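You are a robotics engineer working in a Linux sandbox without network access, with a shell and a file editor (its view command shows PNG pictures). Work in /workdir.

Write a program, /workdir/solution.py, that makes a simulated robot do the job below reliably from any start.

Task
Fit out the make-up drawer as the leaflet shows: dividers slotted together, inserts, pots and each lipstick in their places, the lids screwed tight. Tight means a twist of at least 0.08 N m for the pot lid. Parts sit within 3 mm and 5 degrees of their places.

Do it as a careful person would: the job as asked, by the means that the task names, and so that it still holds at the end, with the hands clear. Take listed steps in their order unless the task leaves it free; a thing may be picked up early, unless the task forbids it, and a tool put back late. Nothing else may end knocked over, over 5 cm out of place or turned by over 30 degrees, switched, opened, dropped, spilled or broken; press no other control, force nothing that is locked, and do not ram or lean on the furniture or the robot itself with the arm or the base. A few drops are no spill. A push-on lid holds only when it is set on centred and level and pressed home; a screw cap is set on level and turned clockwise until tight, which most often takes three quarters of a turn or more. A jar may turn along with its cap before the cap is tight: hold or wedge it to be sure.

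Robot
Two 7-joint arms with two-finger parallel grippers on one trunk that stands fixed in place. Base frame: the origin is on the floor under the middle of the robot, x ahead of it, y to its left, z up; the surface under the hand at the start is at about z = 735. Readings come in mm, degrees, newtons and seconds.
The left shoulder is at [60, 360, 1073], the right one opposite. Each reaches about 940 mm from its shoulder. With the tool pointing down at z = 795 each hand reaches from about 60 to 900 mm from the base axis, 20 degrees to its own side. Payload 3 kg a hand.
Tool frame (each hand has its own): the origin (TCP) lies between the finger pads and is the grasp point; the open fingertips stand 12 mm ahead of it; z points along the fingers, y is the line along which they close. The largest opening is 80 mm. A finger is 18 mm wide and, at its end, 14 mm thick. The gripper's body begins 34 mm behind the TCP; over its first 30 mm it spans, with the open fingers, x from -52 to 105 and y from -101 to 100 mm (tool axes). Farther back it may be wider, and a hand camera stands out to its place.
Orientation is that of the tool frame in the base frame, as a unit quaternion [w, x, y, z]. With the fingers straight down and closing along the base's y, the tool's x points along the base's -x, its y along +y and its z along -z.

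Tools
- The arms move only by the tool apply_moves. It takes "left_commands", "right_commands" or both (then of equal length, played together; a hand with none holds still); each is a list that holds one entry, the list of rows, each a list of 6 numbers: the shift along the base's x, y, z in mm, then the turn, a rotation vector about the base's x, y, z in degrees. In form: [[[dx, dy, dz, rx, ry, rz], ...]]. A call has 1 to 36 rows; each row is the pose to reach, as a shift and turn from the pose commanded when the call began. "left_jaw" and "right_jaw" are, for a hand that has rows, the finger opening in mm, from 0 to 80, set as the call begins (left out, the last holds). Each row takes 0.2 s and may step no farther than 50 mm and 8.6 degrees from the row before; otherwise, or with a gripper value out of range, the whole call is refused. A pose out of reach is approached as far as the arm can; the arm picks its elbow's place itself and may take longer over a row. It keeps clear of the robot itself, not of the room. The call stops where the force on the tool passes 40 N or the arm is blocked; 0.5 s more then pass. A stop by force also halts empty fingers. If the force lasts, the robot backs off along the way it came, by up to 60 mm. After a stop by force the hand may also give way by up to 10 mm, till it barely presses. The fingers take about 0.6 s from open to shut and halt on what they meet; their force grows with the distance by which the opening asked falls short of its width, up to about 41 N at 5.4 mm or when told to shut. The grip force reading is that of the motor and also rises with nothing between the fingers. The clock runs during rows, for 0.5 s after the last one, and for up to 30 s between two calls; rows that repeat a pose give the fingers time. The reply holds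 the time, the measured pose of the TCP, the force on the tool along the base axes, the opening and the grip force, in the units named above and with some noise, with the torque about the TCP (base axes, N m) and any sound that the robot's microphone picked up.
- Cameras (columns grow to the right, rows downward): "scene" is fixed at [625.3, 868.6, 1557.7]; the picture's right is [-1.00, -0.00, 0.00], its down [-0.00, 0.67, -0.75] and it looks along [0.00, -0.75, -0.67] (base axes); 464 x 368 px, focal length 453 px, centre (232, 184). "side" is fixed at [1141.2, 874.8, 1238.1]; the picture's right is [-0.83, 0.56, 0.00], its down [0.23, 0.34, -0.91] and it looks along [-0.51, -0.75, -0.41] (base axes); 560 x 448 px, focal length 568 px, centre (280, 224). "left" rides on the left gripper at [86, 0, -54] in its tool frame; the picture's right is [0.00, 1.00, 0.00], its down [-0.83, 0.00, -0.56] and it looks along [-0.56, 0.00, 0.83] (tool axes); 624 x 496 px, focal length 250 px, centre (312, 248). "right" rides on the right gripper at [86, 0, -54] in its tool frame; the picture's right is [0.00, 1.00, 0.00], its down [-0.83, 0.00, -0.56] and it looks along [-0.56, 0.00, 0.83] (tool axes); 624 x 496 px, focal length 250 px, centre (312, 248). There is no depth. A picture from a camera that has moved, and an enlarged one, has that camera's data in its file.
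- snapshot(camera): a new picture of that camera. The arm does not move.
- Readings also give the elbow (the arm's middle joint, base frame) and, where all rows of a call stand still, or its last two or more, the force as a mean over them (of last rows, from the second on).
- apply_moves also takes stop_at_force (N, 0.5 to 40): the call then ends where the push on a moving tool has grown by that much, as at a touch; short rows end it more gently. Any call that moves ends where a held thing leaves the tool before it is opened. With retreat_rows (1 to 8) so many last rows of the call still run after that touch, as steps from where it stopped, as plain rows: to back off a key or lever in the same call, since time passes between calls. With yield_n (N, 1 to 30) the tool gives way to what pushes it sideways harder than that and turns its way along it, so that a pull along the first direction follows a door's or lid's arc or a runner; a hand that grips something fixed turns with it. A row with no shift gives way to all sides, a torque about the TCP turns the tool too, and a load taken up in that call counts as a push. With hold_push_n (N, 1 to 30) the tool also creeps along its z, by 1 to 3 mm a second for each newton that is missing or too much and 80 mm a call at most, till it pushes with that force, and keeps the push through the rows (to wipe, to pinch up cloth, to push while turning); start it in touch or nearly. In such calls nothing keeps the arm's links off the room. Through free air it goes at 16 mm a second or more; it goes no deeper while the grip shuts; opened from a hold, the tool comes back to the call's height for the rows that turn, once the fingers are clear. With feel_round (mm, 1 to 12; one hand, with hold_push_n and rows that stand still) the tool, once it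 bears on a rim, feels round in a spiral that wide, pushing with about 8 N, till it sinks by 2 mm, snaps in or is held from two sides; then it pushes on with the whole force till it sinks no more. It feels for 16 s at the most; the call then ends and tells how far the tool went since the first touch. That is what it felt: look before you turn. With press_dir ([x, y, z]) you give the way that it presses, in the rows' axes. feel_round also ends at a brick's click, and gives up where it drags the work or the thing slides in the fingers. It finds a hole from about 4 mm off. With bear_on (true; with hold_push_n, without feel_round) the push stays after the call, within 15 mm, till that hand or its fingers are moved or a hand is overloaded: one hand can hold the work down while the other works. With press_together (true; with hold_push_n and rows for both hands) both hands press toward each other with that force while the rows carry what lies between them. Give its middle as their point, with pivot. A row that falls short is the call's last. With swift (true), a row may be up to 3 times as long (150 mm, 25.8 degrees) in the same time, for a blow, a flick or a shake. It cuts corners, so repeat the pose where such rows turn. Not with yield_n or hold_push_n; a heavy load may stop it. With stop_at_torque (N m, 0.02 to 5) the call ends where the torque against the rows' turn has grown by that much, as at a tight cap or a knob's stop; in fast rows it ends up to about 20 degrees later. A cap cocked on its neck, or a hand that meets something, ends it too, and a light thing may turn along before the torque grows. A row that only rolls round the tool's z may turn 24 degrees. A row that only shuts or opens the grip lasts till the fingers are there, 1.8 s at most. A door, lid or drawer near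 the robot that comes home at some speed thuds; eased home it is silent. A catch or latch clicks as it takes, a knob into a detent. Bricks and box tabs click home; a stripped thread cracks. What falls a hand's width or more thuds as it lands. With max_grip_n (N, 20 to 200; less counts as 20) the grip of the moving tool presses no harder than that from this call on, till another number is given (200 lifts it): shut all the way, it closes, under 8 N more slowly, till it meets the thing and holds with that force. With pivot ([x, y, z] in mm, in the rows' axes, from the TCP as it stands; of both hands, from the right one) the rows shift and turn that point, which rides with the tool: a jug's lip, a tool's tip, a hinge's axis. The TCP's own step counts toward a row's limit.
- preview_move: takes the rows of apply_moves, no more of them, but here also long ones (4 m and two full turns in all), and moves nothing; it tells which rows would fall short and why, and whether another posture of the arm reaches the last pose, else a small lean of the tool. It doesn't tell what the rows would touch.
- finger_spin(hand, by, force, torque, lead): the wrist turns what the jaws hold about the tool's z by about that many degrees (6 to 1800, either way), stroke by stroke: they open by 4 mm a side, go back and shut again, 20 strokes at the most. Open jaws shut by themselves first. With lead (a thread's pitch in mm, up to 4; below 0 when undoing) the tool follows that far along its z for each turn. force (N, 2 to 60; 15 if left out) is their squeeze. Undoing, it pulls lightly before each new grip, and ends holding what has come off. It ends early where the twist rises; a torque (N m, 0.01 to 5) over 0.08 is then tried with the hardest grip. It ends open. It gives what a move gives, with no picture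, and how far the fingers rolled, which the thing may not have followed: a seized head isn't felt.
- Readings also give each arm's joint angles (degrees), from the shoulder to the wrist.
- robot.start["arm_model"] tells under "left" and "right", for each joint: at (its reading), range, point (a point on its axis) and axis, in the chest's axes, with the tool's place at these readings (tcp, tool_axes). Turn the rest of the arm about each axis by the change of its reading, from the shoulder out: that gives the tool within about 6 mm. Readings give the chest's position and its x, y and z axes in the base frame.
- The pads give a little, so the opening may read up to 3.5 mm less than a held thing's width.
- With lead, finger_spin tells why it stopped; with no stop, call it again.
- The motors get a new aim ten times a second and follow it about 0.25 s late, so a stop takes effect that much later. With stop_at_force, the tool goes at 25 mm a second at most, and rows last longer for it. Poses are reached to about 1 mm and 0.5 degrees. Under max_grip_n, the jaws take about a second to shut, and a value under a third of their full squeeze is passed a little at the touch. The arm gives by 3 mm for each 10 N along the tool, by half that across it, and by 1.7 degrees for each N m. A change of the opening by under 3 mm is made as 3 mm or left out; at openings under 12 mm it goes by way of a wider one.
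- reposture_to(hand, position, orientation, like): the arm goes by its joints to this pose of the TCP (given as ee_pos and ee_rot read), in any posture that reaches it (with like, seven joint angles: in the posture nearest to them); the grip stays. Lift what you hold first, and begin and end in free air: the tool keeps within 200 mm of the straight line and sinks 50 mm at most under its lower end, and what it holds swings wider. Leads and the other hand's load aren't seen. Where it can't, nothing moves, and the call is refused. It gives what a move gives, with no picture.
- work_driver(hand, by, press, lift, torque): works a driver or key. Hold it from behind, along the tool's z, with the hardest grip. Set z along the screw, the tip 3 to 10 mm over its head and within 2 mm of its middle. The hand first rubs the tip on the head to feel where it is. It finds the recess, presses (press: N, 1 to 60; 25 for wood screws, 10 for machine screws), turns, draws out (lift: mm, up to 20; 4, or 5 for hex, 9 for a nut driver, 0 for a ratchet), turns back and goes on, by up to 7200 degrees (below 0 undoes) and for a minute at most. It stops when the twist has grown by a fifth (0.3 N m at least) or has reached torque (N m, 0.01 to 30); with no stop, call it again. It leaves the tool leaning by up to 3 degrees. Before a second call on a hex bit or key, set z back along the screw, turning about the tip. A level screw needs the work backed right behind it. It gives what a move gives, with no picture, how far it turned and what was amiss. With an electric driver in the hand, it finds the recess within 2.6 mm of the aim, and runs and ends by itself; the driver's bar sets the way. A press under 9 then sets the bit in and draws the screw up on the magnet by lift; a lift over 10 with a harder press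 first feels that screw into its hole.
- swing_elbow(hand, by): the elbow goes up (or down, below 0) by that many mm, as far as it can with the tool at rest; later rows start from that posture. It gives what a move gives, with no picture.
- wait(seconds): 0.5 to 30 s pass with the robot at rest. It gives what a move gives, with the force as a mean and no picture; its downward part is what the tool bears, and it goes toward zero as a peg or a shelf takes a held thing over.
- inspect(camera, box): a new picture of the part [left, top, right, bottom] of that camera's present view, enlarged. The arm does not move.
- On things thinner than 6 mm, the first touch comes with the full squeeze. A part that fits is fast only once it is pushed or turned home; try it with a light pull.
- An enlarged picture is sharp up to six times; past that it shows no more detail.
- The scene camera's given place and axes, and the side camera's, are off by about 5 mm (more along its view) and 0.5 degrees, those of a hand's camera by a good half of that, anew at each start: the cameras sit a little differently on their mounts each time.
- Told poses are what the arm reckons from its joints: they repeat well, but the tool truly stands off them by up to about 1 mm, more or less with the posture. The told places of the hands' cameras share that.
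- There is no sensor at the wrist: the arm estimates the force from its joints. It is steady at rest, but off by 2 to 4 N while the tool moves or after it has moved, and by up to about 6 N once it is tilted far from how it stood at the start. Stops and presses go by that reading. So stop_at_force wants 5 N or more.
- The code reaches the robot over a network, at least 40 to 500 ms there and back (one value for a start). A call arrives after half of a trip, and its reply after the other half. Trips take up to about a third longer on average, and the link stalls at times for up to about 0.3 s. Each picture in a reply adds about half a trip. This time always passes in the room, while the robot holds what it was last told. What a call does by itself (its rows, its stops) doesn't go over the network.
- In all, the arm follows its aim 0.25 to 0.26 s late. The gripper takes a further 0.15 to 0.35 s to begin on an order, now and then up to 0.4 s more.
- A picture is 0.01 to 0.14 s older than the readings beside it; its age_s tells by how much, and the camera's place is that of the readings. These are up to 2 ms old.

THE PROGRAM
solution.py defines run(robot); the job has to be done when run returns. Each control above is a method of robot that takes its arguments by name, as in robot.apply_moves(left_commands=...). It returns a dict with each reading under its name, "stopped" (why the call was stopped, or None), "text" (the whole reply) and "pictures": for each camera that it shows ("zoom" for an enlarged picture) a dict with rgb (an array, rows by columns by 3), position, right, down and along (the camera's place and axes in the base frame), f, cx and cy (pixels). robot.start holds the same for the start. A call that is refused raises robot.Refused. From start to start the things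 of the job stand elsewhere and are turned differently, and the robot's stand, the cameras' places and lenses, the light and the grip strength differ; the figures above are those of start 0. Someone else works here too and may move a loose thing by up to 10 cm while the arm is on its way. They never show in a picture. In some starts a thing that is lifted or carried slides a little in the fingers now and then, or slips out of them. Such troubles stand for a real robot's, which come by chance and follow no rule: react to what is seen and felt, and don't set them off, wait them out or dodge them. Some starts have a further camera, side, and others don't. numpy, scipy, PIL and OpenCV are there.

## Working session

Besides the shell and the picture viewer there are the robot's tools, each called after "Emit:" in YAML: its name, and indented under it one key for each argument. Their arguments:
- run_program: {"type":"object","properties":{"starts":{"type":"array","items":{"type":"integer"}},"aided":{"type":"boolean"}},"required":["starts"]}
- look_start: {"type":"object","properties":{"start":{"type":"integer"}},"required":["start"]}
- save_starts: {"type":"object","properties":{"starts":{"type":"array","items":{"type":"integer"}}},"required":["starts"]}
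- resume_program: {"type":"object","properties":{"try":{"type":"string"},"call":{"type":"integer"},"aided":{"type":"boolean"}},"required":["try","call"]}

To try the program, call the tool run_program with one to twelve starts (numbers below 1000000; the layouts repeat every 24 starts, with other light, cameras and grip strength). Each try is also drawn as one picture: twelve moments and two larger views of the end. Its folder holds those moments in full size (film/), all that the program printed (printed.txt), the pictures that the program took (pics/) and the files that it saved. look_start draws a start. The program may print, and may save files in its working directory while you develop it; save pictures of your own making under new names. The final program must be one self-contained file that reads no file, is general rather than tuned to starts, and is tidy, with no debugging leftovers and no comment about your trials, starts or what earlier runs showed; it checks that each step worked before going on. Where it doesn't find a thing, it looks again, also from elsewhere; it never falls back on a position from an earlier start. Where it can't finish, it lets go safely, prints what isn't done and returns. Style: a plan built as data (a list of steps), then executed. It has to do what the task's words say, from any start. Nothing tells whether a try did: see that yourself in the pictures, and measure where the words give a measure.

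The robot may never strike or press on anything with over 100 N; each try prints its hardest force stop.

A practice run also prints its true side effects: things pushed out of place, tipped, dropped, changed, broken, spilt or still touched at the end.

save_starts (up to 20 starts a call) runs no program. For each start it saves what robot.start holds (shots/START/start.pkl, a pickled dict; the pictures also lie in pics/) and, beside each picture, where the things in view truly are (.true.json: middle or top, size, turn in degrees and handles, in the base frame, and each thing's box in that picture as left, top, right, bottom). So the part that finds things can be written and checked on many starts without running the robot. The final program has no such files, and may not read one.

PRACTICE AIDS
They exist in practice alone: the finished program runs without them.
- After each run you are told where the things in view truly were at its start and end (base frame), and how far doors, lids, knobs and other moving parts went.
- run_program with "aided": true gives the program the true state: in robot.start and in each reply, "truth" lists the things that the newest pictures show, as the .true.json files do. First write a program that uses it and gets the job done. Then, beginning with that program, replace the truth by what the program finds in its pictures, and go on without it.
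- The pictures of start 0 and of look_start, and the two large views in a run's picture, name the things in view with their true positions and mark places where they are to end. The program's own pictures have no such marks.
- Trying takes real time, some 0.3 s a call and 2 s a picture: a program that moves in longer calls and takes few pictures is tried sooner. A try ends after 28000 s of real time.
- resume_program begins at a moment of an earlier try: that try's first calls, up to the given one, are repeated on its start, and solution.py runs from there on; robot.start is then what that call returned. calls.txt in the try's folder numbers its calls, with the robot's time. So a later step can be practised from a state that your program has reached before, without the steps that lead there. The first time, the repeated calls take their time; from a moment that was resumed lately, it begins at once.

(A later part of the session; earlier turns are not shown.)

```bash
cd /workdir && cat src/f_scene.py
```

```text
# ---------------------------------------------------------------- what is where

class Thing:
    """A thing on the table. It rides along with its carrier, which is an arm, another thing or nothing."""

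    def __init__(self, kind, pose, carrier=None):
        self.kind, self.shape, self.carrier = kind, kind.shape, carrier
        self.pose = pose

    @property
    def pose(self):
        return self.local if self.carrier is None else self.carrier.pose @ self.local

    @pose.setter
    def pose(self, pose):
        self.local = pose if self.carrier is None else inv(self.carrier.pose) @ pose

    def hand_to(self, carrier):
        pose, self.carrier = self.pose, carrier
        self.pose = pose

    @property
    def corners(self):
        return apply(self.pose, self.shape.corners)

    @property
    def outline(self):
        return hull(self.corners)


class Scene:
    """The two arms and all that is known of the things around them."""

    def __init__(self, robot):
        self.robot = robot
        self.arms = [Arm(robot, 'left'), Arm(robot, 'right')]
        self.things, self.missing = [], []
        self.drawer = self.leaflet = self.rack = None

    def add(self, kind, pose, carrier=None):
        self.things.append(Thing(kind, pose, carrier))
        return self.things[-1]

    def bodies(self, *without):
        return [(t.shape, t.pose) for t in self.things if t not in without]

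    def loose(self):
        """The parts that stand on the table."""
        return [t for t in self.things if t.carrier is None and t.kind.hold]

    def lose(self, *things):
        """Forget where some things are, so that they are sought anew."""
        for thing in things:
            self.things.remove(thing)
            self.missing.append(thing)
        raise Trouble('not where it was: ' + ', '.join(t.kind.name for t in things))

    # ---- moving about

    def clearance(self, points, *without):
        """How near any of the points come to the table or to a thing."""
        least = points[:, 2].min() - TABLE
        for thing in self.things:
            if thing not in without and not isinstance(thing.carrier, Arm):
                corners = thing.corners
                near = points[((points > corners.min(0) - 25) & (points < corners.max(0) + 25)).all(1)]
                if len(near):
                    least = min(least, -thing.shape.depth(thing.pose, near).max())
        return least

    def other(self, arm):
        return self.arms[self.arms[0] is arm]

    def load(self, arm):
        return next((t for t in self.things if t.carrier is arm), None)

    def park(self, arm):
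        spot = tool_pose(346, 525 * arm.sign, 1100, 0)
        if norm(arm.pose[:3, 3] - spot[:3, 3]) > 20:
            self.route(arm, spot)

    def travel(self, arm, target, jaw=None):
        """Take an arm to a pose, with the other one out of its way."""
        self.park(self.other(arm))
        self.route(arm, target, jaw)

    def route(self, arm, target, jaw=None):
        """Rise, cross over at the lowest height that clears everything, and come down."""
        held = self.load(arm)
        skin = hand_points(80 if held is None else round(arm.width))
        if held:
            skin = np.vstack([skin, apply(held.local, held.shape.corners)])
        lowest = min(apply(arm.pose, skin)[:, 2].min() - arm.pose[2, 3], apply(target, skin)[:, 2].min() - target[2, 3])
        for height in TABLE - lowest + np.array([68, 84, 120, 170, 230, 290]):
            start, end = (at_height(p, max(p[2, 3], height)) for p in (arm.pose, target))
            swept = np.vstack([apply(p, skin) for p in arm.line(start, end, 25, 6)])
            if self.leaflet and self.clearance(swept) > 10:
                break
        if start[2, 3] > arm.pose[2, 3] + 3:
            arm.go(start)
        arm.go(end, jaw=jaw)
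        if end[2, 3] > target[2, 3]:
            arm.go(target)

    def viewpoint(self, arm, target, height, turn=0.0):
        """A pose that the arm can take, at about that height and heading, to look at a point; None if there is none."""
        azimuth = bearing(target - arm.shoulder)
        for share, pitch, lift in itertools.product((1, 0.6, 0), (-12, 0, 12, 24), (0, 60)):
            tool = arm.aimed(target, height + lift, azimuth + share * turn, pitch)
            if arm.strain(tool) < 2 and self.clearance(apply(tool, hand_points(80))) > 25 and arm.reaches([tool]):
                return tool
        return None

    def glance(self, arm, target, height, turn=0.0, points=None):
        """A list with the picture from such a viewpoint, empty if there is none."""
        self.park(self.other(arm))
        tool = self.viewpoint(arm, target, height, turn)
        if tool is None:
            return []
        self.travel(arm, tool, 80)
        return [arm.look(points)]

    def nearest_arm(self, point):
        return min(self.arms, key=lambda arm: norm(arm.shoulder - point))

    # ---- the first survey

    def find_drawer(self):
        pictures = self.robot.start['pictures'].values()
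        found = max((spot_drawer(View(p)) for p in pictures), key=lambda f: f.score)
        for x, y in itertools.product((650, 400), (0, 400, -400)):
            if found.score < 0.6:
                aim = np.array([x, y, TABLE])
                found = max([found] + [spot_drawer(v) for v in self.glance(self.nearest_arm(aim), aim, HIGH)],
                            key=lambda f: f.score)
        if found.score < 0.5:
            raise Trouble('the drawer is not to be seen')
        self.drawer = self.add(DRAWER, levelled(found.pose, TABLE))

    def overview(self, arm):
        """Pictures from above of this arm's share of the table around the drawer."""
        aims = apply(self.drawer.pose, np.c_[disc(1, 8) * [280, 230], np.zeros(8)])
        stops = [(aim, 0) for aim in aims if self.nearest_arm(aim) is arm]
        stops += [(self.drawer.pose[:3, 3], turn) for turn in (-60, 60)]
        return [view for aim, turn in stops for view in self.glance(arm, aim, HIGH, turn)]

    def calibrate(self, arm, views):
        """Learn from pictures of the empty drawer how the hand's camera truly sits and what white looks like in it."""
        fits = [calibrate(views, self.drawer.pose @ frame(yaw=turn)) for turn in (0, 180)]
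        found, mount = max(fits, key=lambda f: f[0].score)
        if found.score < 0.45:
            raise Trouble(f'the {arm.side} camera does not make out the drawer')
        self.drawer.pose, arm.mount, arm.white = found.pose, mount, white_of(views, found.pose)
        for view in views:
            view.pose, view.white = view.told @ mount, arm.white

    def survey(self):
        self.things, self.leaflet = [], None
        self.find_drawer()
        arms = sorted(self.arms, key=lambda arm: -norm(arm.shoulder - self.drawer.pose[:3, 3]))
        shots = {arm: self.overview(arm) for arm in arms}
        for arm in arms:
            if shots[arm]:
                self.calibrate(arm, shots[arm])
        self.leaflet = self.find_leaflet(sum(shots.values(), []))
        for arm in arms[::-1]:
            for turn, height in ((-120, 170), (-60, 130), (0, 110), (40, 150), (80, 130)):
                shots[arm] += self.glance(arm, self.drawer.pose[:3, 3], TABLE + height, turn * arm.sign)
            if shots[arm]:
                self.calibrate(arm, shots[arm])
        return sum(shots.values(), [])

    def candidates(self, kind, views, centre, half, count, *without):
        """Places near a centre that look like a kind of thing and are not taken by a known one."""
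        step, yaws = {'leaflet': (8, range(0, 360, 5)), 'rack': (5, range(0, 360, 5)),
                      'lipstick stand': (3, range(0, 90, 10))}.get(kind.name, (3, [0]))
        known = [t for t in self.things if t not in without and not isinstance(t.carrier, Arm)]
        big = [(t.shape, t.pose) for t in known if t in (self.drawer, self.leaflet)]
        return scan(kind, views, centre, half, step, yaws, count, [t.outline for t in known], big)

    def find_leaflet(self, views):
        pose, match = self.candidates(LEAFLET, views, self.drawer.pose[:3, 3], 450, 1)[0]
        if match < 0.3:
            raise Trouble('the leaflet is not to be seen')
        return self.add(LEAFLET, fit(LEAFLET.shape, pose, views, [10, 10, 0, 0, 0, 3], [12, 12, 0, 0, 0, 4],
                                     others=self.bodies(), reaches=(5, 4, 3)).pose)

    def find_rack(self, views):
        pose, match = self.candidates(RACK, views, self.drawer.pose[:3, 3], 520, 1)[0]
        if match < 0.45:
            raise Trouble('the rack of dividers is not to be seen')
        self.rack = self.add(RACK, pose)
        for y in RACK_SLOTS:
            self.add(LONG if y > 0 else SHORT, pose @ frame(0, y, RACK_FLOOR), self.rack)
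        self.fit_rack(views, 12)

    def fit_holder(self, holder, pose, views, sigma, spans):
        """Fit the rack or the drawer together with the dividers that stand in it."""
        dividers = [t for t in self.things if t.carrier is holder and t.kind in (LONG, SHORT)]
        shape = holder.shape
        for divider in dividers:
            shape = shape.plus(divider.shape, divider.local)
        return fit(shape, pose, views, sigma, spans, others=self.bodies(holder, *dividers))

    def fit_rack(self, views, span):
        found = self.fit_holder(self.rack, self.rack.pose, views, [3, 3, 0, 0, 0, 2], [span, span, 0, 0, 0, span / 3])
        self.rack.pose = found.pose
        return found

    def find(self, kind, views, centre, half, count, *without):
        """The poses of up to so many upright things of a kind, the surest first."""
        rated = []
        for pose, match in self.candidates(kind, views, centre, half, count + 2, *without):
            if match > 0.25:
                found = settle(kind, pose, views, self.bodies(*without))
                rated.append((match * found.score, found.pose))
        return [pose for rating, pose in sorted(rated, key=lambda r: -r[0]) if rating > 0.17][:count]

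    def take_stock(self):
        """Find the drawer, the leaflet, the rack and all the loose parts."""
        views = self.survey()
        self.find_rack(views)
        for kind, count in STOCK:
            for pose in self.find(kind, views, self.drawer.pose[:3, 3], 540, count):
                self.add(kind, pose)
        self.table = hull(np.vstack([t.corners for t in self.loose() + [self.drawer]]))

    def seek(self, kind, centre):
        """Look for one more thing of a kind around a point. Tells whether it was found."""
        arm = self.nearest_arm(centre)
        views = [view for turn, height in ((0, 290), (-50, 220), (50, 220)) for view in self.glance(arm, centre, TABLE + height, turn)]
        return any([self.add(kind, pose) for pose in self.find(kind, views, centre, 150, 1)])

    def seek_everywhere(self, kind):
        views = [view for arm in self.arms for view in self.overview(arm)]
        return any([self.add(kind, pose) for pose in self.find(kind, views, self.drawer.pose[:3, 3], 600, 1)])
```

```bash
cd /workdir && cat src/g_handle.py
```

```text
# ---------------------------------------------------------------- picking and placing

# A place for a thing: its host (None: the table), its pose in the host, the height there of the first edge that it
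# has to pass on the way down, how exactly it is lined up over that edge, and how far aside it keeps until then.
Place = namedtuple('Place', 'host pose mouth room aside', defaults=((0, 0),))
# One way to carry a thing: the tool's pose in the thing's frame, the pose that the thing is to have in its host,
# the openings to take and to leave it with, and how far above that pose the fingers must let go.
Way = namedtuple('Way', 'arm grip goal opening release drop')


@lru_cache
def grips(shape, hold):
    """The tool poses that hold a thing, each with its cost."""
    found = []
    body = hand_points(80)[hand_points(80)[:, 2] < -30]
    for heading, offset, depth, pitch in itertools.product(hold.headings, hold.offsets, hold.depths, range(-28, 29, 7)):
        height = hold.top - depth + depth / 2 * np.cos(np.radians(pitch)) + 9 * abs(np.sin(np.radians(pitch)))
        grip = frame(0, 0, height, heading) @ tool_pose(-offset, 0, 0, 0, pitch) @ frame(z=depth / 2 - FINGERTIP)
        if shape.depth(np.eye(4), apply(grip, body)).max() < -5:
            found.append((abs(pitch) / 7 + abs(offset) / 40 + (hold.depths[0] - depth) / 3, grip))
    return found


def frame_of(host):
    return np.eye(4) if host is None else host.pose


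class Handler(Scene):
    """Takes things from the table and sets them into their places."""

    def hand_room(self, tool, opening, thing):
        return self.clearance(apply(tool, hand_points(opening)), thing)

    def opening_for(self, tool, thing):
        """The cost and the widest opening with which the fingers fit around a thing, or None."""
        for cost, slack, margin in ((0, 7, 3), (0.7, 4.5, 1.5), (2, 2.5, 0.7), (3, 1.5, 0.3)):
            opening = max(thing.kind.hold.width + 2 * slack, 13)
            if self.hand_room(tool, opening, thing) > margin:
                return cost, opening
        return None

    def release_for(self, tool, thing, place):
        """The cost, the opening and the drop with which the fingers can let go of a thing, or None."""
        guided = min(0.55 * (place.mouth - place.pose[2, 3]), 15)
        for drop, (cost, slack) in itertools.product(np.arange(0, guided + 0.1, 2), ((0, 4), (0.3, 1.5))):
            opening = max(thing.kind.hold.width + 2 * slack, 13)
            if self.hand_room(raised(tool, drop), opening, thing) > 0.6:
                return cost + drop / 6, opening, drop
        return None

    def ways(self, thing, start, place):
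        """The ways to carry a thing from a pose to a place, with their costs, the easiest first."""
        goals = [place.pose @ frame(yaw=turn) for turn in range(0, 360, thing.kind.period or 45)]
        options, order = [], itertools.count()
        for arm, (cost, grip) in itertools.product(self.arms, grips(thing.shape, thing.kind.hold)):
            cost += arm.strain_below(start @ grip) + (arm.pose[2, 3] > HIGH)
            if cost < np.inf:
                heapq.heappush(options, (cost, next(order), Way(arm, grip, None, None, None, None)))
        while options:
            cost, _, way = heapq.heappop(options)
            arm, take = way.arm, start @ way.grip
            if way.goal is None:
                taking = self.opening_for(take, thing)
                for goal in goals if taking else ():
                    leave = frame_of(place.host) @ goal @ way.grip
                    more = taking[0] + arm.strain_below(leave) + abs(arm.posture(take)[2] - arm.posture(leave)[2]) / 150
                    if more < np.inf:
                        heapq.heappush(options, (cost + more, next(order), way._replace(goal=goal, opening=taking[1])))
            elif way.release is not None:
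                yield cost, way
            elif leaving := self.release_for(frame_of(place.host) @ way.goal @ way.grip, thing, place):
                heapq.heappush(options, (cost + leaving[0], next(order), way._replace(release=leaving[1], drop=leaving[2])))

    def effort(self, thing, start, place):
        return next(self.ways(thing, start, place), [np.inf])[0]

    def choose(self, thing, place):
        """The easiest way that the robot confirms it can follow, or None."""
        for _, way in itertools.islice(self.ways(thing, thing.pose, place), 20):
            self.park(self.other(way.arm))
            take, leave = thing.pose @ way.grip, frame_of(place.host) @ way.goal @ way.grip
            over_take, over_leave = at_height(take, TABLE + 150), at_height(leave, TABLE + 150)
            if way.arm.reaches([over_take, take, over_take, over_leave, leave]):
                log('way', thing.kind.name, way.arm.side, 'cost', float(_), 'at', way.grip[:2, 3], 'pitch', round(pitch_of(way.grip)), 'stretch', round(way.arm.posture(take)[0]), round(way.arm.posture(leave)[0]), way.opening, way.release, way.drop)
                return way
        return None

    # ---- picking

    def watch(self, arm, thing):
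        """Make sure that the loose things around one are still where they were."""
        view, gone = arm.look(), []
        for other in self.loose():
            if apart(other.pose, thing.pose) < 160:
                found = fit(other.shape, other.pose, [view], [2, 2, 0, 0, 0, 3], [4, 4, 0, 0, 0, 6], others=self.bodies(other))
                log('  watch', other.kind.name, other is thing, found.score, found.count, float(self.candidates(other.kind, [view], other.pose[:3, 3], 8, 1, other)[0][1]))
                if found.count > 30 and found.score < 0.3:
                    gone.append(other)
        if gone:
            self.lose(*gone)

    def relook(self, arm, thing):
        """Find a standing thing anew from close by."""
        if thing.kind in (LONG, SHORT):
            views = [arm.look()]
            self.sight_host(thing.carrier, views)
            found = fit(thing.shape, thing.pose, views, [2, 0.3, 0, 0, 0, 0.2], [5, 0, 0, 0, 0, 0], others=self.bodies(thing))
        else:
            view = arm.look(np.vstack([thing.corners + [x, y, 0] for x, y in square(12)]))
            found = settle(thing.kind, thing.pose, [view], self.bodies(thing))
        log('relook', thing.kind.name, untwist(inv(thing.pose) @ nearest_twin(found.pose, thing.pose, thing.kind.period)), found.score, found.count)
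        if found.score < 0.35:
            self.lose(thing)
        thing.pose = nearest_twin(found.pose, thing.pose, thing.kind.period)

    def grasp(self, thing, way):
        arm, hold = way.arm, thing.kind.hold
        self.travel(arm, raised(thing.pose @ way.grip, hold.depths[0] + 60), way.opening)
        self.watch(arm, thing)
        self.relook(arm, thing)
        arm.go(raised(thing.pose @ way.grip, hold.depths[0] + 12))
        self.relook(arm, thing)
        if self.hand_room(thing.pose @ way.grip, way.opening, thing) < -0.5:
            raise Trouble(f'the fingers have no room around the {thing.kind.name}')
        if arm.feel(thing.pose @ way.grip):
            raise Trouble(f'the fingers met something on the way down to the {thing.kind.name}')
        width = arm.jaws(0)
        log('grip', thing.kind.name, width, untwist(inv(thing.pose @ way.grip) @ arm.pose))
        if not max(hold.width - 5, 1.5) < width < hold.width + 2.5:
            arm.jaws(way.opening)
            raise Trouble(f'the fingers did not close on the {thing.kind.name}')

    def pick(self, thing, way):
        self.grasp(thing, way)
        thing.hand_to(way.arm)
        off = untwist(thing.local @ way.grip)
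        thing.gripped = twist(off * [thing.kind is not POT, 0, 1, 0, 1, 0]) @ inv(way.grip)
        way.arm.go(raised(way.arm.pose, 25), 8)

    # ---- placing

    def sight_load(self, arm, thing, views):
        """Measure where the held thing sits in the hand: as it was gripped, unless a slide fits clearly better."""
        start, others = arm.pose @ thing.gripped, self.bodies(thing)
        pivot = frame(*arm.pose[:3, 3], heading_of(arm.pose))
        sigma = [0.5, 0.7, 0.3, 0.2, 0.2, 0.5] if thing.kind in (LONG, SHORT) else [1, 0.7, 0.7, 0.5, 1, 2]
        firm = fit(thing.shape, start, views, sigma, [1, 1, 0, 0, 0, 0], pivot, others)
        slid = max((fit(thing.shape, raised(start, -down), views, np.add(sigma, [0, 0, 2, 0, 2, 0]), [0, 1, 3, 0, 8, 0], pivot, others)
                    for down in (2, 7, 12)), key=lambda f: f.score)
        best = slid if slid.score > firm.score + 0.08 else firm
        log('load', 'SLID' * (best is slid), *[x for f in (firm, slid) for x in (untwist(inv(pivot) @ f.pose @ inv(start) @ pivot), f.score)], best.count, arm.width)
        if best.score < 0.25:
            raise Trouble(f'the {thing.kind.name} is not to be seen in the hand')
        thing.pose = best.pose
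        if best is slid:
            thing.gripped = thing.local

    def sight_host(self, host, views):
        """Measure anew where the drawer, the rack or a thing in the drawer stands."""
        level = levelled(host.pose, TABLE if host.carrier is None else TABLE + FLOOR)
        sigma = [3, 3, 1, 0.2, 0.2, 1] if host is self.drawer else [2, 2, 0.7, 0.2, 0.2, 2]
        found = self.fit_holder(host, level, views, sigma, [4, 4, 0, 0, 0, 0])
        log('host', host.kind.name, untwist(inv(level) @ found.pose), found.score, found.count)
        if found.score < 0.3:
            raise Trouble(f'the {host.kind.name} is not where it was')
        host.pose = found.pose

    def sight(self, arm, thing, host):
        views = [arm.look(None if host in (self.drawer, None) else host.corners), arm.look(thing.corners)]
        self.sight_load(arm, thing, views)
        if host is not None:
            self.sight_host(host, views)

    def miss(self, thing, goal):
        """How far the thing's foot is from standing over a pose, at its worst corner."""
        foot = thing.shape.corners[thing.shape.corners[:, 2] < 1]
        return abs(apply(inv(goal) @ thing.pose, foot) - foot)[:, :2].max()

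    def line_up(self, arm, thing, place, way):
        """Bring the held thing exactly over the mouth of its place."""
        for _ in range(6):
            self.sight(arm, thing, place.host)
            goal = frame_of(place.host) @ at_height(way.goal, place.mouth + 2.5)
            log('miss', self.miss(thing, goal), thing.pose[2, 3] - goal[2, 3])
            if self.miss(thing, goal) < place.room and abs(thing.pose[2, 3] - goal[2, 3]) < 1.5:
                return
            arm.feel(goal @ inv(thing.local), step=2)

    def lower(self, arm, thing, place, way):
        """Lower the lined-up thing into its place. Tells whether it went all the way in."""
        if thing.kind in (LONG, SHORT):
            # An end that misses its groove tips the divider in the fingers with hardly any force.
            arm.feel(raised(arm.pose, -13), step=1.5)
            self.sight_load(arm, thing, [arm.look()])
            if tilt_of(thing.pose) > 2.5:
                return False
        bottom = (frame_of(place.host) @ way.goal)[2, 3] + way.drop
        touched = arm.feel(raised(arm.pose, bottom - thing.pose[2, 3] - 3 * (way.drop == 0)), step=1.5)
        log('down', touched, thing.pose[2, 3] - bottom, untwist(inv(frame_of(place.host) @ way.goal) @ thing.pose), arm.force)
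        return thing.pose[2, 3] - bottom < 2.5

    def put(self, thing, place, way):
        arm = way.arm
        gate = frame(*place.aside) @ at_height(way.goal, place.mouth + 2.5)
        above = frame_of(place.host) @ gate
        self.travel(arm, at_height(above, max(TABLE + 72, above[2, 3] + 20)) @ inv(thing.local))
        self.sight(arm, thing, place.host)
        if arm.feel(frame_of(place.host) @ gate @ inv(thing.local)):
            raise Trouble(f'the {thing.kind.name} met something on its way down')
        for _ in range(4):
            self.line_up(arm, thing, place, way)
            start = arm.pose
            if self.lower(arm, thing, place, way):
                break
            log('RETRY')
            arm.go(raised(start, 3), 4)
        else:
            raise Trouble(f'the {thing.kind.name} did not go in')
        arm.jaws(way.release)
        thing.hand_to(place.host)
        thing.local = way.goal
        arm.go(raised(arm.pose, thing.kind.hold.depths[0] + 35), 8)

    def check(self, arm, thing, pose):
        """How a thing in the drawer sits against a pose in its host, as a shift and a turn."""
        views = [arm.look(), arm.look(thing.corners)]
        self.sight_host(self.drawer, views)
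        found = fit(thing.shape, thing.pose, views, [2, 2, 0.7, 0.3, 0.3, 3], [3 * (thing.kind not in (LONG, SHORT)), 3, 0, 0, 0, 4],
                    others=self.bodies(thing))
        off = untwist(inv(nearest_twin(thing.carrier.pose @ pose, found.pose, thing.kind.period)) @ found.pose)
        log('check', thing.kind.name, off, found.score, found.count)
        return found, off
```

```bash
cd /workdir && cat src/h_job.py src/i_plan.py; cat mk.py x_dev.py x_run.py mkres.py sub.py show.py dev.py
```

```text
# ---------------------------------------------------------------- the job

PUSH, LIGHT_PUSH, STOP_TORQUE, PRESS_OPENING = 24, 6, 0.15, 20


def pressing(top, heading, pitch):
    """The tool pose at which the lowest edge of the fingertips lies across a point."""
    return tool_pose(*top, heading, pitch) @ frame(-9 * np.sign(pitch), 0, -FINGERTIP)


class Job(Handler):
    """Carries out the steps of the plan. parts holds the things that are in their places, by name."""

    def begin(self, step):
        self.take_stock()
        self.parts = {'drawer': self.drawer}
        self.rack_home = self.rack.pose

    def place_of(self, step):
        return step.place._replace(host=self.parts[step.place.host])

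    # ---- bringing things within reach

    def rack_room(self, pose):
        """How near the rack and its dividers would come to other things at a pose."""
        riders = [t for t in self.things if t.carrier is self.rack]
        points = np.vstack([apply(pose @ t.local, t.shape.points) for t in riders] + [apply(pose, self.rack.shape.points)])
        return self.clearance(np.c_[points[:, :2], np.full(len(points), TABLE + 10)], self.rack, *riders)

    def shift_rack(self, divider, place):
        """Slide and turn the rack a little, holding it by a divider, so that another one comes within reach."""
        start, best = self.rack.pose, (np.inf, None)
        wanted = [t for t in self.things if t.carrier is self.rack and t.kind is divider.kind]
        for shift, turn in itertools.product(range(-40, 41, 10), range(-24, 25, 6)):
            path = [start @ frame(0, share * shift, 0, share * turn) for share in np.linspace(0.1, 1, 10)]
            near_home = apart(path[-1], self.rack_home) < 42 and abs(yaw_of(inv(self.rack_home) @ path[-1])) < 25
            if near_home and min(map(self.rack_room, path[1::2])) > 3:
                self.rack.pose = path[-1]
                cost = max(self.effort(t, t.pose, place) for t in wanted) + abs(shift) / 20 + abs(turn) / 12
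                self.rack.pose = start
                best = min(best, (cost, path), key=lambda option: option[0])
        if best[1] is None:
            raise Trouble('the rack cannot be brought within reach')
        log('shift rack', best[0], untwist(inv(start) @ best[1][-1]))
        handle = min((t for t in self.things if t.carrier is self.rack),
                     key=lambda t: norm(t.pose[:3, 3] - self.nearest_arm(start[:3, 3]).shoulder))
        way = self.choose(handle, Place(None, best[1][-1] @ handle.local, 0, 0))
        if way is None:
            raise Trouble('the rack is out of reach')
        self.grasp(handle, way)
        arm, grip = way.arm, inv(start) @ way.arm.pose
        arm.play([pose @ grip for pose in best[1] + best[1][-1:]], stop_at_force=15)
        self.rack.pose = levelled(arm.pose @ inv(grip), TABLE)
        arm.jaws(way.opening)
        arm.go(raised(arm.pose, 90), 15)
        self.fit_rack([arm.look()], 15)

    def free_spots(self, thing):
        """Poses on the table, among the other things, with room for a thing and the fingers."""
        points = ground(self.drawer.pose[:3, 3], 500, 20, TABLE + 10).reshape(-1, 3)
        outlines = [t.outline for t in self.things if t is not thing and t.carrier is None]
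        return [frame(x, y, TABLE, yaw) for x, y, _ in points if gap(square(1, x, y), self.table) < -30
                and min(gap(disc(50) + [x, y], outline) for outline in outlines) > 0 for yaw in (0, 45)]

    def relay(self, thing, place):
        """Set a thing down where another grip, or the other arm, can take it on to its place."""
        stops = [Place(None, spot, TABLE, 3) for spot in self.free_spots(thing)]
        costs = [self.effort(thing, thing.pose, stop) + self.effort(thing, stop.pose, place) for stop in stops]
        for k in np.argsort(costs)[:5]:
            if costs[k] < np.inf and (way := self.choose(thing, stops[k])):
                log('relay to', stops[k].pose[:2, 3], costs[k], len(stops))
                self.pick(thing, way)
                self.put(thing, stops[k], way)
                return
        raise Trouble(f'the {thing.kind.name} is out of reach')

    # ---- putting things in

    def supply(self, kind, place):
        """The thing of a kind, not yet used, that is the easiest to carry to a place."""
        while self.missing:
            thing = self.missing.pop()
            found = thing.kind.marks and self.seek(thing.kind, thing.pose[:3, 3])
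            log('sought', thing.kind.name, found, self.things[-1].pose[:3, 3] - thing.pose[:3, 3])
        for _ in range(2):
            spare = [t for t in self.things if t.kind is kind and t not in self.parts.values()]
            if spare:
                return min(spare, key=lambda t: self.effort(t, t.pose, place) if len(spare) > 1 else 0)
            if not kind.marks or not self.seek_everywhere(kind):
                raise Trouble(f'no {kind.name} is to be found')

    def carry(self, thing, place):
        way = self.choose(thing, place)
        if way is None:
            (self.shift_rack if thing.carrier is self.rack else self.relay)(thing, place)
            way = self.choose(thing, place)
        if way is None:
            raise Trouble(f'the {thing.kind.name} is out of reach')
        self.pick(thing, way)
        self.put(thing, place, way)
        return way.arm

    def fit_in(self, step):
        place = self.place_of(step)
        thing = self.supply(step.kind, place)
        arm = self.carry(thing, place)
        self.check(arm, thing, place.pose)
        self.parts[step.name] = thing

    # ---- screwing lids tight

    def stroke_for(self, lid):
        """The length, the arm, the first heading and the pitch of a long clockwise stroke on top of a lid."""
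        top, best = np.r_[lid.pose[:2, 3], TABLE + FLOOR + LID_SEATED + LID_HEIGHT], (0, None)
        skin = hand_points(PRESS_OPENING)
        for pitch, arm in itertools.product((0, 7, -7, 14, -14, 17, 20), sorted(self.arms, key=lambda arm: arm.pose[2, 3] > HIGH)):
            headings = bearing(top - arm.shoulder) + np.sort(arm.sign * np.arange(*arm.roll_range, 8))[::-1]
            tools = [pressing(top, heading, pitch) for heading in headings]
            free = [arm.strain_below(tool) < np.inf and self.clearance(apply(tool, skin), lid, lid.carrier) > -0.5 for tool in tools]
            for ok, run in itertools.groupby(zip(headings, free), key=lambda pair: pair[1]):
                run = [heading for heading, _ in run]
                if ok and run[0] - run[-1] - 8 > best[0]:
                    best = (run[0] - run[-1] - 8, arm, run[0] - 4, pitch)
            if best[0] >= 70:
                break
        if best[1] is None:
            raise Trouble('the lid is out of reach')
        return best

    def sight_pot(self, arm, lid):
        """Measure anew where a pot stands with its lid on."""
        pot = lid.carrier
        views = [arm.look(np.vstack([pot.corners, lid.corners]))]
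        level = levelled(pot.pose, TABLE + FLOOR)
        found = fit(pot.shape.plus(lid.shape, lid.local), level, views, [2, 2, 0.3, 0, 0, 3], [5, 5, 0, 0, 0, 7], others=self.bodies(lid, pot))
        log('pot', untwist(inv(self.drawer.pose) @ found.pose), found.score, found.count)
        if found.score < 0.35:
            raise Trouble('the lid is not on its pot')
        pot.pose = found.pose

    def hover(self, arm, lid, heading, pitch):
        self.travel(arm, raised(pressing(apply(lid.pose, [0, 0, LID_HEIGHT]), heading, pitch), 28), PRESS_OPENING)

    def rub(self, arm, lid, centre, turn, push, **options):
        """Press the fingertips on a lid, draw it to a centre and turn it there. Gives the turn and whether it was stopped."""
        tool = pressing(apply(lid.pose, [0, 0, LID_HEIGHT]), heading_of(arm.pose), round(pitch_of(arm.pose) / 3) * 3)
        arm.go(raised(tool, 4), 8)
        if not arm.feel(raised(tool, -8), 6, 1.5):
            raise Trouble('the fingers did not meet the lid')
        lid.pose = raised(lid.pose, arm.pose[2, 3] - tool[2, 3])
        touch, down = inv(frame(*lid.pose[:2, 3])) @ arm.pose, dict(hold_push_n=push, press_dir=[0, 0, -1])
        arm.play([arm.pose] * 6, **down)
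        start, turns = arm.pose, np.linspace(0, turn, int(abs(turn) / 8.3) + 2)
        rows = [at_height(frame(*centre, 0, angle) @ touch, start[2, 3]) for angle in np.r_[turns, turn]]
        stopped = arm.play(rows, **down, **options)
        turned = turn + wrap(heading_of(arm.pose) - heading_of(start) - turn / 2) - turn / 2
        log('rub', arm.side, round(pitch_of(tool)), turn, 'turned', turned, bool(stopped), 'z', lid.local[2, 3], arm.pose[2, 3] - start[2, 3], 'off', start[:3, 3] - tool[:3, 3], arm.pose[:2, 3] - (frame(*centre, 0, turned) @ touch)[:2, 3], arm.force)
        arm.play([raised(arm.pose, dz) for dz in (4, 12, 22, 32, 32)])
        return turned, bool(stopped)

    def tighten(self, step):
        """Turn a lid clockwise until the torque rises, and once more to be sure that it does at once."""
        lid, limit, total = self.parts[step.name], 280, 0
        for _ in range(24):
            length, arm, heading, pitch = self.stroke_for(lid)
            self.hover(arm, lid, heading, pitch)
            self.sight_pot(arm, lid)
            centre = (self.drawer.pose @ step.place.pose)[:2, 3]
            turned, stopped = self.rub(arm, lid, centre, -min(length, limit), PUSH, stop_at_torque=STOP_TORQUE)
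            total -= turned
            lid.local = frame(z=max(lid.local[2, 3] + turned * THREAD / 360, LID_SEATED))
            low = lid.local[2, 3] < LID_SEATED + 2
            if low and stopped and limit < 90:
                log('TIGHT after', total)
                return
            limit = 40 if low and (stopped or total > 900) else 280
        raise Trouble('the lid does not come tight')

    def centre(self, step):
        """Draw a closed pot back to the middle of its cell, with a push too light to loosen the lid."""
        lid = self.parts[step.name]
        length, arm, heading, pitch = self.stroke_for(lid)
        for _ in range(6):
            self.hover(arm, lid, heading - min(length / 2, 40), pitch)
            self.sight_host(self.drawer, [arm.look()])
            self.sight_pot(arm, lid)
            goal = nearest_twin(self.drawer.pose @ step.place.pose, lid.carrier.pose, 90)
            turn = yaw_of(inv(lid.carrier.pose) @ goal)
            if apart(goal, lid.carrier.pose) < 1.5 and abs(turn) < 2.5:
                return
            self.rub(arm, lid, goal[:2, 3], turn, LIGHT_PUSH)
        raise Trouble('the pot does not stay in the middle of its cell')

    # ---- the frame around the steps

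    def clear_hands(self):
        """Set down and let go whatever a hand holds, and raise the hands."""
        for arm in self.arms:
            thing = self.load(arm)
            if thing:
                if arm.jaws(0) > 1.5:
                    arm.feel(raised(arm.pose, TABLE - 3 - thing.corners[:, 2].min()))
                    arm.jaws(max(thing.kind.hold.width + 6, 13))
                log('LET GO', thing.kind.name, thing.pose[:3, 3] - [0, 0, TABLE])
                thing.hand_to(None)
                self.things.remove(thing)
                self.missing.append(thing)
            if arm.pose[2, 3] < TABLE + 140:
                arm.play(arm.line(arm.pose, at_height(arm.pose, TABLE + 150), 12))

    def attempt(self, step):
        """Carry out a step, mending what goes wrong. Tells whether it is done."""
        for _ in range(6):
            try:
                step.action(self, step)
                return True
            except (Trouble, self.robot.Refused) as trouble:
                print(f'{step.name}: {trouble}')
                log('TROUBLE', step.name, trouble)
                self.clear_hands()
        return False


# ---------------------------------------------------------------- the plan, in the leaflet's order

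Step = namedtuple('Step', 'name action kind place', defaults=(None, None))


def groove(x, y, yaw):
    return Place('drawer', frame(x, y, FLOOR, yaw), RIM, 0.6)


def cell(x, y, room):
    return Place('drawer', frame(x, y, FLOOR), GRID, room, (-2.5 * np.sign(x) * (abs(x) > 90), -2.5 * np.sign(y)))


def hole(x, y):
    return Place('lipstick stand', frame(x, y, 12 if y > 0 else 6), 40 if y > 0 else 33, 0.4)


CORNERS = {'back left': (-96, 64), 'back right': (96, 64), 'front left': (-96, -64), 'front right': (96, -64)}
PLAN = [
    Step('survey', Job.begin),
    Step('back long divider', Job.fit_in, LONG, groove(0, 32, 0)),
    Step('front long divider', Job.fit_in, LONG, groove(0, -32, 0)),
    Step('left short divider', Job.fit_in, SHORT, groove(-64, 0, 90)),
    Step('middle short divider', Job.fit_in, SHORT, groove(0, 0, 90)),
    Step('right short divider', Job.fit_in, SHORT, groove(64, 0, 90)),
    Step('pin caddy', Job.fit_in, CADDY, cell(-32, -64, 0.6)),
    Step('ring pad', Job.fit_in, PAD, cell(32, 0, 0.6)),
    Step('lipstick stand', Job.fit_in, STAND, cell(-32, 64, 0.6)),
    Step('red lipstick', Job.fit_in, RED, hole(-13.5, -13.5)),
    Step('orange lipstick', Job.fit_in, ORANGE, hole(13.5, -13.5)),
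    Step('black lipstick', Job.fit_in, BLACK, hole(-13.5, 13.5)),
    Step('blue lipstick', Job.fit_in, BLUE, hole(13.5, 13.5)),
    *[Step(f'{corner} pot', Job.fit_in, POT, cell(*xy, 0.8)) for corner, xy in CORNERS.items()],
    *[step for corner, xy in CORNERS.items() for step in (
        Step(f'{corner} lid', Job.fit_in, LID, Place(f'{corner} pot', frame(z=LID_RESTING), POT_HEIGHT, 0.4)),
        Step(f'{corner} lid', Job.tighten, LID, cell(*xy, 0)),
        Step(f'{corner} lid', Job.centre, LID, cell(*xy, 0)))],
]


def run(robot):
    job = Job(robot)
    for number, step in enumerate(PLAN):
        if not job.attempt(step):
            print('Not done:', ', '.join(dict.fromkeys(later.name for later in PLAN[number:])))
            break
    for arm in job.arms:
        job.park(arm)
#!/usr/bin/env python3
"""build solution.py: src (+ optional dev tail)"""
import sys,glob
src=''.join(open(f).read() for f in sorted(glob.glob('/workdir/src/*.py')))
for t in sys.argv[1:]: src+='\n\n'+open(t).read()
open('/workdir/solution.py','w').write(src); compile(src,'solution.py','exec'); print(len(src.splitlines()),'lines')
import pickle, time, traceback, base64
LOG=open('log.txt','w'); REC=[]; CALLS=[0]
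def log(*a):
    f=lambda x: np.array2string(np.asarray(x,float),precision=2,suppress_small=True,max_line_width=200) if isinstance(x,(np.ndarray,float,np.floating)) else str(x)
    LOG.write(f'[{CALLS[0]}/{len(REC)}] '+' '.join(f(x) for x in a)+'\n'); LOG.flush()
class Counting:
    def __init__(s,r): s._r=r; s.start=r.start; s.Refused=r.Refused
    def __getattr__(s,n):
        g=getattr(s._r,n)
        def call(**k):
            CALLS[0]+=1; r=g(**k)
            if not isinstance(r,dict): return r
            if r.get('stopped') and 'as was asked' not in str(r['stopped']): log('   stopped:',str(r['stopped'])[:160])
            for key in r:
                if 'sound' in key or 'heard' in key: log('   sound:',r[key])
            s.last=r
            for line in str(r['text'] if isinstance(r,dict) else '').splitlines():
                if any(w in line.lower() for w in ('sound','heard','microphone','crack','thud','click')): log('   TEXT:',line[:200])
            return r
        return call
SCENE=[None]
def state_of(sc):
    idx=lambda c: c.side if isinstance(c,Arm) else sc.things.index(c) if c in sc.things else None
    return dict(things=[(t.kind.name,t.local,idx(t.carrier)) for t in sc.things],gripped=[getattr(t,'gripped',None) for t in sc.things],parts={n:sc.things.index(t) for n,t in getattr(sc,'parts',{}).items() if t in sc.things},extra={k:getattr(sc,k,None) for k in ('table','rack_home')},arms=[dict(mount=a.mount,white=a.white,camera=a.camera,shoulder=a.shoulder,roll_range=a.roll_range,pose=a.pose,width=a.width) for a in sc.arms])
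_look=Arm.look
def look(self,points=None):
    v=_look(self,points)
    REC.append(dict(jpg=cv2.imencode('.jpg',v.rgb,[1,97])[1],told=v.told,pose=v.pose,white=v.white,f=v.focal,centre=v.centre,tool=self.pose,width=self.width,side=self.side,call=CALLS[0],state=state_of(SCENE[0]) if SCENE[0] else None)); return v
Arm.look=look
MARKS={}
def mark(sc,name): MARKS[name]=(CALLS[0],state_of(sc)); log('== mark',name)
def restore(cls,robot,st):
    sc=cls.__new__(cls); sc.robot=robot; sc.arms=[]; sc.things=[]
    for side,d in zip(('left','right'),st['arms']):
        a=Arm.__new__(Arm); a.robot=robot; a.side=side; a.sign=1 if side=='left' else -1; a.__dict__.update(d)
        if robot is not None:
            r=robot.wait(seconds=0.5); a.note(r); a.lens=View(robot.snapshot(camera=side)['pictures'][side])
        sc.arms.append(a)
    K={k.name:k for k in globals().values() if isinstance(k,Kind)}
    for n,l,c in st['things']: sc.add(K[n],l)
    for t,(n,l,c) in zip(sc.things,st['things']):
        t.carrier=None if c is None else sc.arms[c=='right'] if isinstance(c,str) else sc.things[c]; t.local=l
    one=lambda k: next((t for t in sc.things if t.kind is k),None)
    sc.drawer,sc.leaflet,sc.rack=one(DRAWER),one(LEAFLET),one(RACK)
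    sc.missing=[]; sc.parts={n:sc.things[i] for n,i in st.get('parts',{}).items()}; sc.__dict__.update(st.get('extra',{}))
    for t,g in zip(sc.things,st.get('gripped',[])): t.gripped=g
    return sc
def dump(): pickle.dump(dict(rec=REC,marks=MARKS),open('rec.pkl','wb'))
def run(robot):
    t0=time.time(); G=globals(); fails=[]
    try:
        sc=restore(Job,Counting(robot),STATE) if 'STATE' in G else Job(Counting(robot)); SCENE[0]=sc
        for n,step in enumerate(PLAN):
            if not G.get('FIRST',0)<=n<G.get('LAST',99): continue
            mark(sc,f's{n}'); log('#### STEP',n,step.name,step.action.__name__,round(time.time()-t0))
            if step.place and step.place.host not in sc.parts or step.action in (Job.tighten,Job.centre) and step.name not in sc.parts or not sc.attempt(step):
                fails.append(step.name); log('FAILED',step.name)
                if n<6: break
        mark(sc,'end')
        if 'LAST' not in G: sc.glance(sc.nearest_arm(sc.drawer.pose[:3,3]),sc.drawer.pose[:3,3],TABLE+220)
        for arm in sc.arms: sc.park(arm)
    except Exception: log(traceback.format_exc()); print('CRASH')
    print('fails',fails,'calls',CALLS[0],'pics',len(REC),'time',round(time.time()-t0)); dump()
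"""mkres.py run step [last] [tail]: solution.py that restores the state before a step; prints the call to resume from"""
import sys,pickle,base64,subprocess
run,n=sys.argv[1],sys.argv[2]; rest=sys.argv[3:]
d=pickle.load(open(f'/workdir/runs/{run}/rec.pkl','rb')); call,st=d['marks']['s'+n if n.isdigit() else n]
last=[f'LAST={a}\n' for a in rest if a.isdigit()]; tail=[a for a in rest if not a.isdigit()] or ['/workdir/x_run.py']
open('/workdir/tmp/_state.py','w').write(f'STATE=pickle.loads(base64.b64decode({base64.b64encode(pickle.dumps(st))!r}))\nCALLS[0]={call}\nFIRST={n if n.isdigit() else 0}\n'+''.join(last))
subprocess.run(['python3','/workdir/mk.py','/workdir/x_dev.py','/workdir/tmp/_state.py']+tail); print('resume',run,'call',call)
def sub(path,*pairs):
    path='/workdir/src/'+path if '/' not in path else path
    s=open(path).read()
    for a,b in zip(pairs[::2],pairs[1::2]):
        assert a in s,(path,a); s=s.replace(a,b)
    open(path,'w').write(s)
def swap(path,start,end,new):
    """replace from marker start up to (not including) marker end (None: to the end)"""
    path='/workdir/src/'+path; s=open(path).read(); i=s.index(start); j=len(s) if end is None else s.index(end,i+1)
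    open(path,'w').write(s[:i]+new+s[j:])
"""show.py run scale names i j k ... : pictures i with the state known at that picture"""
from dev import *; S=load()
from mont import montage
run,scale,names=sys.argv[1],float(sys.argv[2]),sys.argv[3]
d,view,scene=load_rec(S,run)
ims=[]
for a in sys.argv[4:]:
    i=int(a); v=view(i); im=draw(S,scene(i),v,None if names=='all' else names.split(',')); cv2.putText(im,a,(5,20),0,.7,(0,255,255),2); ims.append(im)
montage(ims,2 if len(ims)<5 else 3,'/workdir/tmp/a.png',scale)
import glob,sys,pickle,os
def load(upto='z'):
    src=''.join(open(f).read() for f in sorted(glob.glob('/workdir/src/*.py')) if os.path.basename(f)[0]<=upto)
    open('/workdir/tmp/_sol.py','w').write(src)
    sys.path.insert(0,'/workdir/tmp'); import _sol; return _sol
import numpy as np, cv2
np.set_printoptions(precision=2,suppress=True,linewidth=200)
def overlay(S,view,items,others=()):
    im=np.ascontiguousarray(view.rgb[...,::-1]).copy()
    for shape,pose in items:
        pr=S.Probe(view,shape,pose,1.0,others)
        if not pr.count: continue
        m,ok=pr.peaks(1.0)
        for uv,mm,o,sc in zip(pr.uv,m,ok,pr.scale):
            cv2.circle(im,tuple((uv*16).round().astype(int)),12,(0,255,0) if o and abs(mm/sc)<np.hypot(.45,.5/sc) else (0,0,255),-1,cv2.LINE_AA,4)
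    return im
def load_views(S,path):
    out=[]
    for d in pickle.load(open(path,'rb')):
        T=d['told']; v=S.View(dict(rgb=d['rgb'],position=T[:3,3],right=T[:3,0],down=T[:3,1],along=T[:3,2],f=d['f'],cx=d['centre'][0]+.5,cy=d['centre'][1]+.5)); v.blockers=[(S.hand_shape(d['width']),d['tool'])]
        v.side=d['side']; out.append(v)
    return out
def calib(S,V,s,quiet=True):
    D=S.spot_drawer(S.View(pickle.load(open(f'/workdir/shots/{s%24}/start.pkl','rb'))['pictures']['scene'])).pose
    D=S.levelled(D,735)
    for side in ('left','right'):
        W=[v for v in V if v.side==side]
        if not W: continue
        f,m=S.calibrate(W,D)
        if not quiet: print(s,side,len(W),f.pose[:3,3],round(S.yaw_of(f.pose),2),round(f.score,2),S.untwist(m))
        D=f.pose; w=S.white_of(W,D)
        for v in W: v.white=w
    return D
def mkview(S,d):
    T=d['told']; v=S.View(dict(rgb=d['rgb'],position=T[:3,3],right=T[:3,0],down=T[:3,1],along=T[:3,2],f=d['f'],cx=d['centre'][0]+.5,cy=d['centre'][1]+.5),None,d['white'])
    v.pose=d['pose']; v.blockers=[(S.hand_shape(d['width']),d['tool'])]; v.tool=d['tool']; return v
def load_survey(S,path):
    d=pickle.load(open(path,'rb')); return [mkview(S,x) for x in d['views']],d['drawer'],d['leaflet']
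def load_rec(S,run):
    ns=S.__dict__
    if 'restore' not in ns:
        cwd=os.getcwd(); os.chdir('/workdir/tmp'); exec(open('/workdir/x_dev.py').read(),ns); os.chdir(cwd)
        ns['log']=lambda *a: print(*[np.round(x,2) if isinstance(x,(np.ndarray,float)) else x for x in a])
    d=pickle.load(open(f'/workdir/runs/{run}/rec.pkl','rb'))
    def view(i):
        r=dict(d['rec'][i]); r['rgb']=cv2.imdecode(r['jpg'],1); v=mkview(S,r); v.side=r['side']; return v
    def scene(i):
        st=d['rec'][i]['state'] if isinstance(i,int) else d['marks'][i][1]
        return S.restore(getattr(S,'Job',S.Handler),None,st)
    return d,view,scene
def draw(S,sc,v,names=None):
    im=np.ascontiguousarray(v.rgb[...,::-1]).copy()
    for t in sc.things:
        if names and not any(n in t.kind.name for n in names): continue
        pr=S.Probe(v,t.shape,t.pose,1.0,sc.bodies(t))
        if not pr.count: continue
        m,ok=pr.peaks(1.0)
        for uv,mm,o,s_ in zip(pr.uv,m,ok,pr.scale):
            cv2.circle(im,tuple((uv*16).round().astype(int)),14,(0,255,0) if o and abs(mm/s_)<np.hypot(.45,.5/s_) else (0,0,255),-1,cv2.LINE_AA,4)
    return im
```

```bash
cd /workdir; cat t13.py t15.py t22.py; ls runs; ls shots | head -40; ls runs/030_start26 runs/030_start26/film | head -40
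```

```text
"""offline plan feasibility from survey data / truth"""
from dev import *; S=load(); from truth import truth
import time,itertools
S.log=lambda *a: None
def mk(side,st):
    a=S.Arm.__new__(S.Arm); a.side=side; a.sign=1 if side=='left' else -1; m=st['arm_model'][side]; a.shoulder=np.add(st['chest position'],m['point'][1]); a.roll_range=m['range'][6]; a.pose=S.tool_pose(346,525*a.sign,1100,0); return a
def scene(s):
    st=pickle.load(open(f'shots/{s}/start.pkl','rb')); T=truth(s); j=S.Job.__new__(S.Job); j.arms=[mk(x,st) for x in ('left','right')]; j.things=[]; j.missing=[]
    D=[t for t in T if 'drawer' in t['name']][0]
    j.drawer=j.add(S.DRAWER,S.frame(*D['centre'][:2],735,D['yaw'])@S.frame(0,20.5)); j.leaflet=None
    dv=[t for t in T if 'divider' in t['name']]; m=np.mean([x['centre'][:2] for x in dv],0); R=S.frame(*m,735,dv[0]['yaw'])
    L=[t for t in dv if 'long' in t['name']][0]
    if S.apply(np.linalg.inv(R),L['centre'])[1]<0: R=R@S.frame(yaw=180)
    j.rack=j.add(S.RACK,R); j.rack_home=R
    for y in S.RACK_SLOTS: j.add(S.LONG if y>0 else S.SHORT,R@S.frame(0,y,10),j.rack)
    for t in T:
        for k,_ in S.STOCK:
            if t['name'].endswith(k.name): j.add(k,S.frame(*t['centre'][:2],735,t['yaw']))
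    j.parts={'drawer':j.drawer}; j.table=S.hull(np.vstack([t.corners for t in j.loose()+[j.drawer]])); return j
if __name__=='__main__':
  for s in map(int,sys.argv[1:]):
    j=scene(s); out=''; t0=time.time()
    for step in S.PLAN[1:]:
        if step.action is S.Job.fit_in:
            pl=j.place_of(step); sp=[t for t in j.things if t.kind is step.kind and t not in j.parts.values()]
            if not sp: t=j.add(step.kind,S.frame(0,0,0)); o='.'; goal=pl.pose
            else:
                t=min(sp,key=lambda t:j.effort(t,t.pose,pl)); c,w=next(j.ways(t,t.pose,pl),(None,None))
                o='NONE' if w is None else '%s%.0f'%(w.arm.side[0],c)+('p%d'%round(S.pitch_of(w.grip)) if abs(S.pitch_of(w.grip))>15 else '')+('o%d'%np.linalg.norm(w.grip[:2,3]) if np.linalg.norm(w.grip[:2,3])>20 else '')+('d%d'%w.drop if w.drop else '')
            t.hand_to(pl.host); t.local=pl.pose; j.parts[step.name]=t; out+=' '+o
        elif step.action is S.Job.tighten:
            try: L,a,h,p=j.stroke_for(j.parts[step.name]); out+='[%s%d/%d]'%(a.side[0],L,p)
            except S.Trouble: out+='[NONE]'
    print(s,out.replace(' .[','['),'%.0fs'%(time.time()-t0),flush=True)
from t13 import *
S.log=lambda *a: print(*[np.round(x,1) if isinstance(x,(np.ndarray,float)) else x for x in a])
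class Done(Exception): pass
def stop(*a): raise Done
for s,n in ((2,1),(8,2),(3,8),(11,8)):
    j=scene(s); t0=time.time(); j.park=lambda a:None; j.grasp=stop
    for a in j.arms: a.reaches=lambda w:True
    for step in S.PLAN[1:n]:
        pl=j.place_of(step); t=j.supply(step.kind,pl); t.hand_to(pl.host); t.local=pl.pose; j.parts[step.name]=t
    step=S.PLAN[n]; print('--',s,step.name)
    try: j.fit_in(step)
    except Done: print(time.time()-t0)
    except S.Trouble as e: print(e)
from dev import *; S=load(); from _sol import *
d,view,scene=load_rec(S,'030_start25'); sc=scene('s3'); place=sc.place_of(PLAN[3])
for th in [t for t in sc.things if t.kind is SHORT]:
    for c,w in itertools.islice(sc.ways(th,th.pose,place),6):
        print(round(c,2),w.arm.side,w.grip[:3,3],round(pitch_of(w.grip)),round(heading_of(w.grip)),np.round(w.arm.posture(th.pose@w.grip)),np.round(w.arm.posture(sc.drawer.pose@w.goal@w.grip)),w.drop)
    print()
003_start12
004_start12
005_start12
006_start0
006_start1
006_start10
006_start11
006_start2
006_start3
006_start4
006_start5
006_start6
006_start7
006_start8
006_start9
007_start12
008_start12
009_start12
010_start12
011_start0
012_start0
013_start0
013_start12
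013_start2
014_start0
014_start1
014_start10
014_start12
014_start13
014_start2
014_start6
014_start7
015_start12
016_start12
017_start12
018_start12
019_start12
020_start12
021_start12
022_start12
023_start12
024_start12
025_start12
026_start12
027_start2
028_start0
028_start14
029_start14
030_start25
030_start26
030_start27
030_start32
031_start27
032_start27
033_start27
034_start27
035_start27
036_start27
0
1
10
11
12
13
14
15
16
17
18
19
2
20
21
22
23
3
4
5
6
7
8
9
runs/030_start26:
calls.txt
film
film.png
log.txt
pics
printed.txt
rec.pkl
solution.py

runs/030_start26/film:
00_0s.png
01_14s.png
02_20s.png
03_32s.png
04_37s.png
05_50s.png
06_56s.png
07_67s.png
08_73s.png
09_84s.png
10_116s.png
11_124s.png
```

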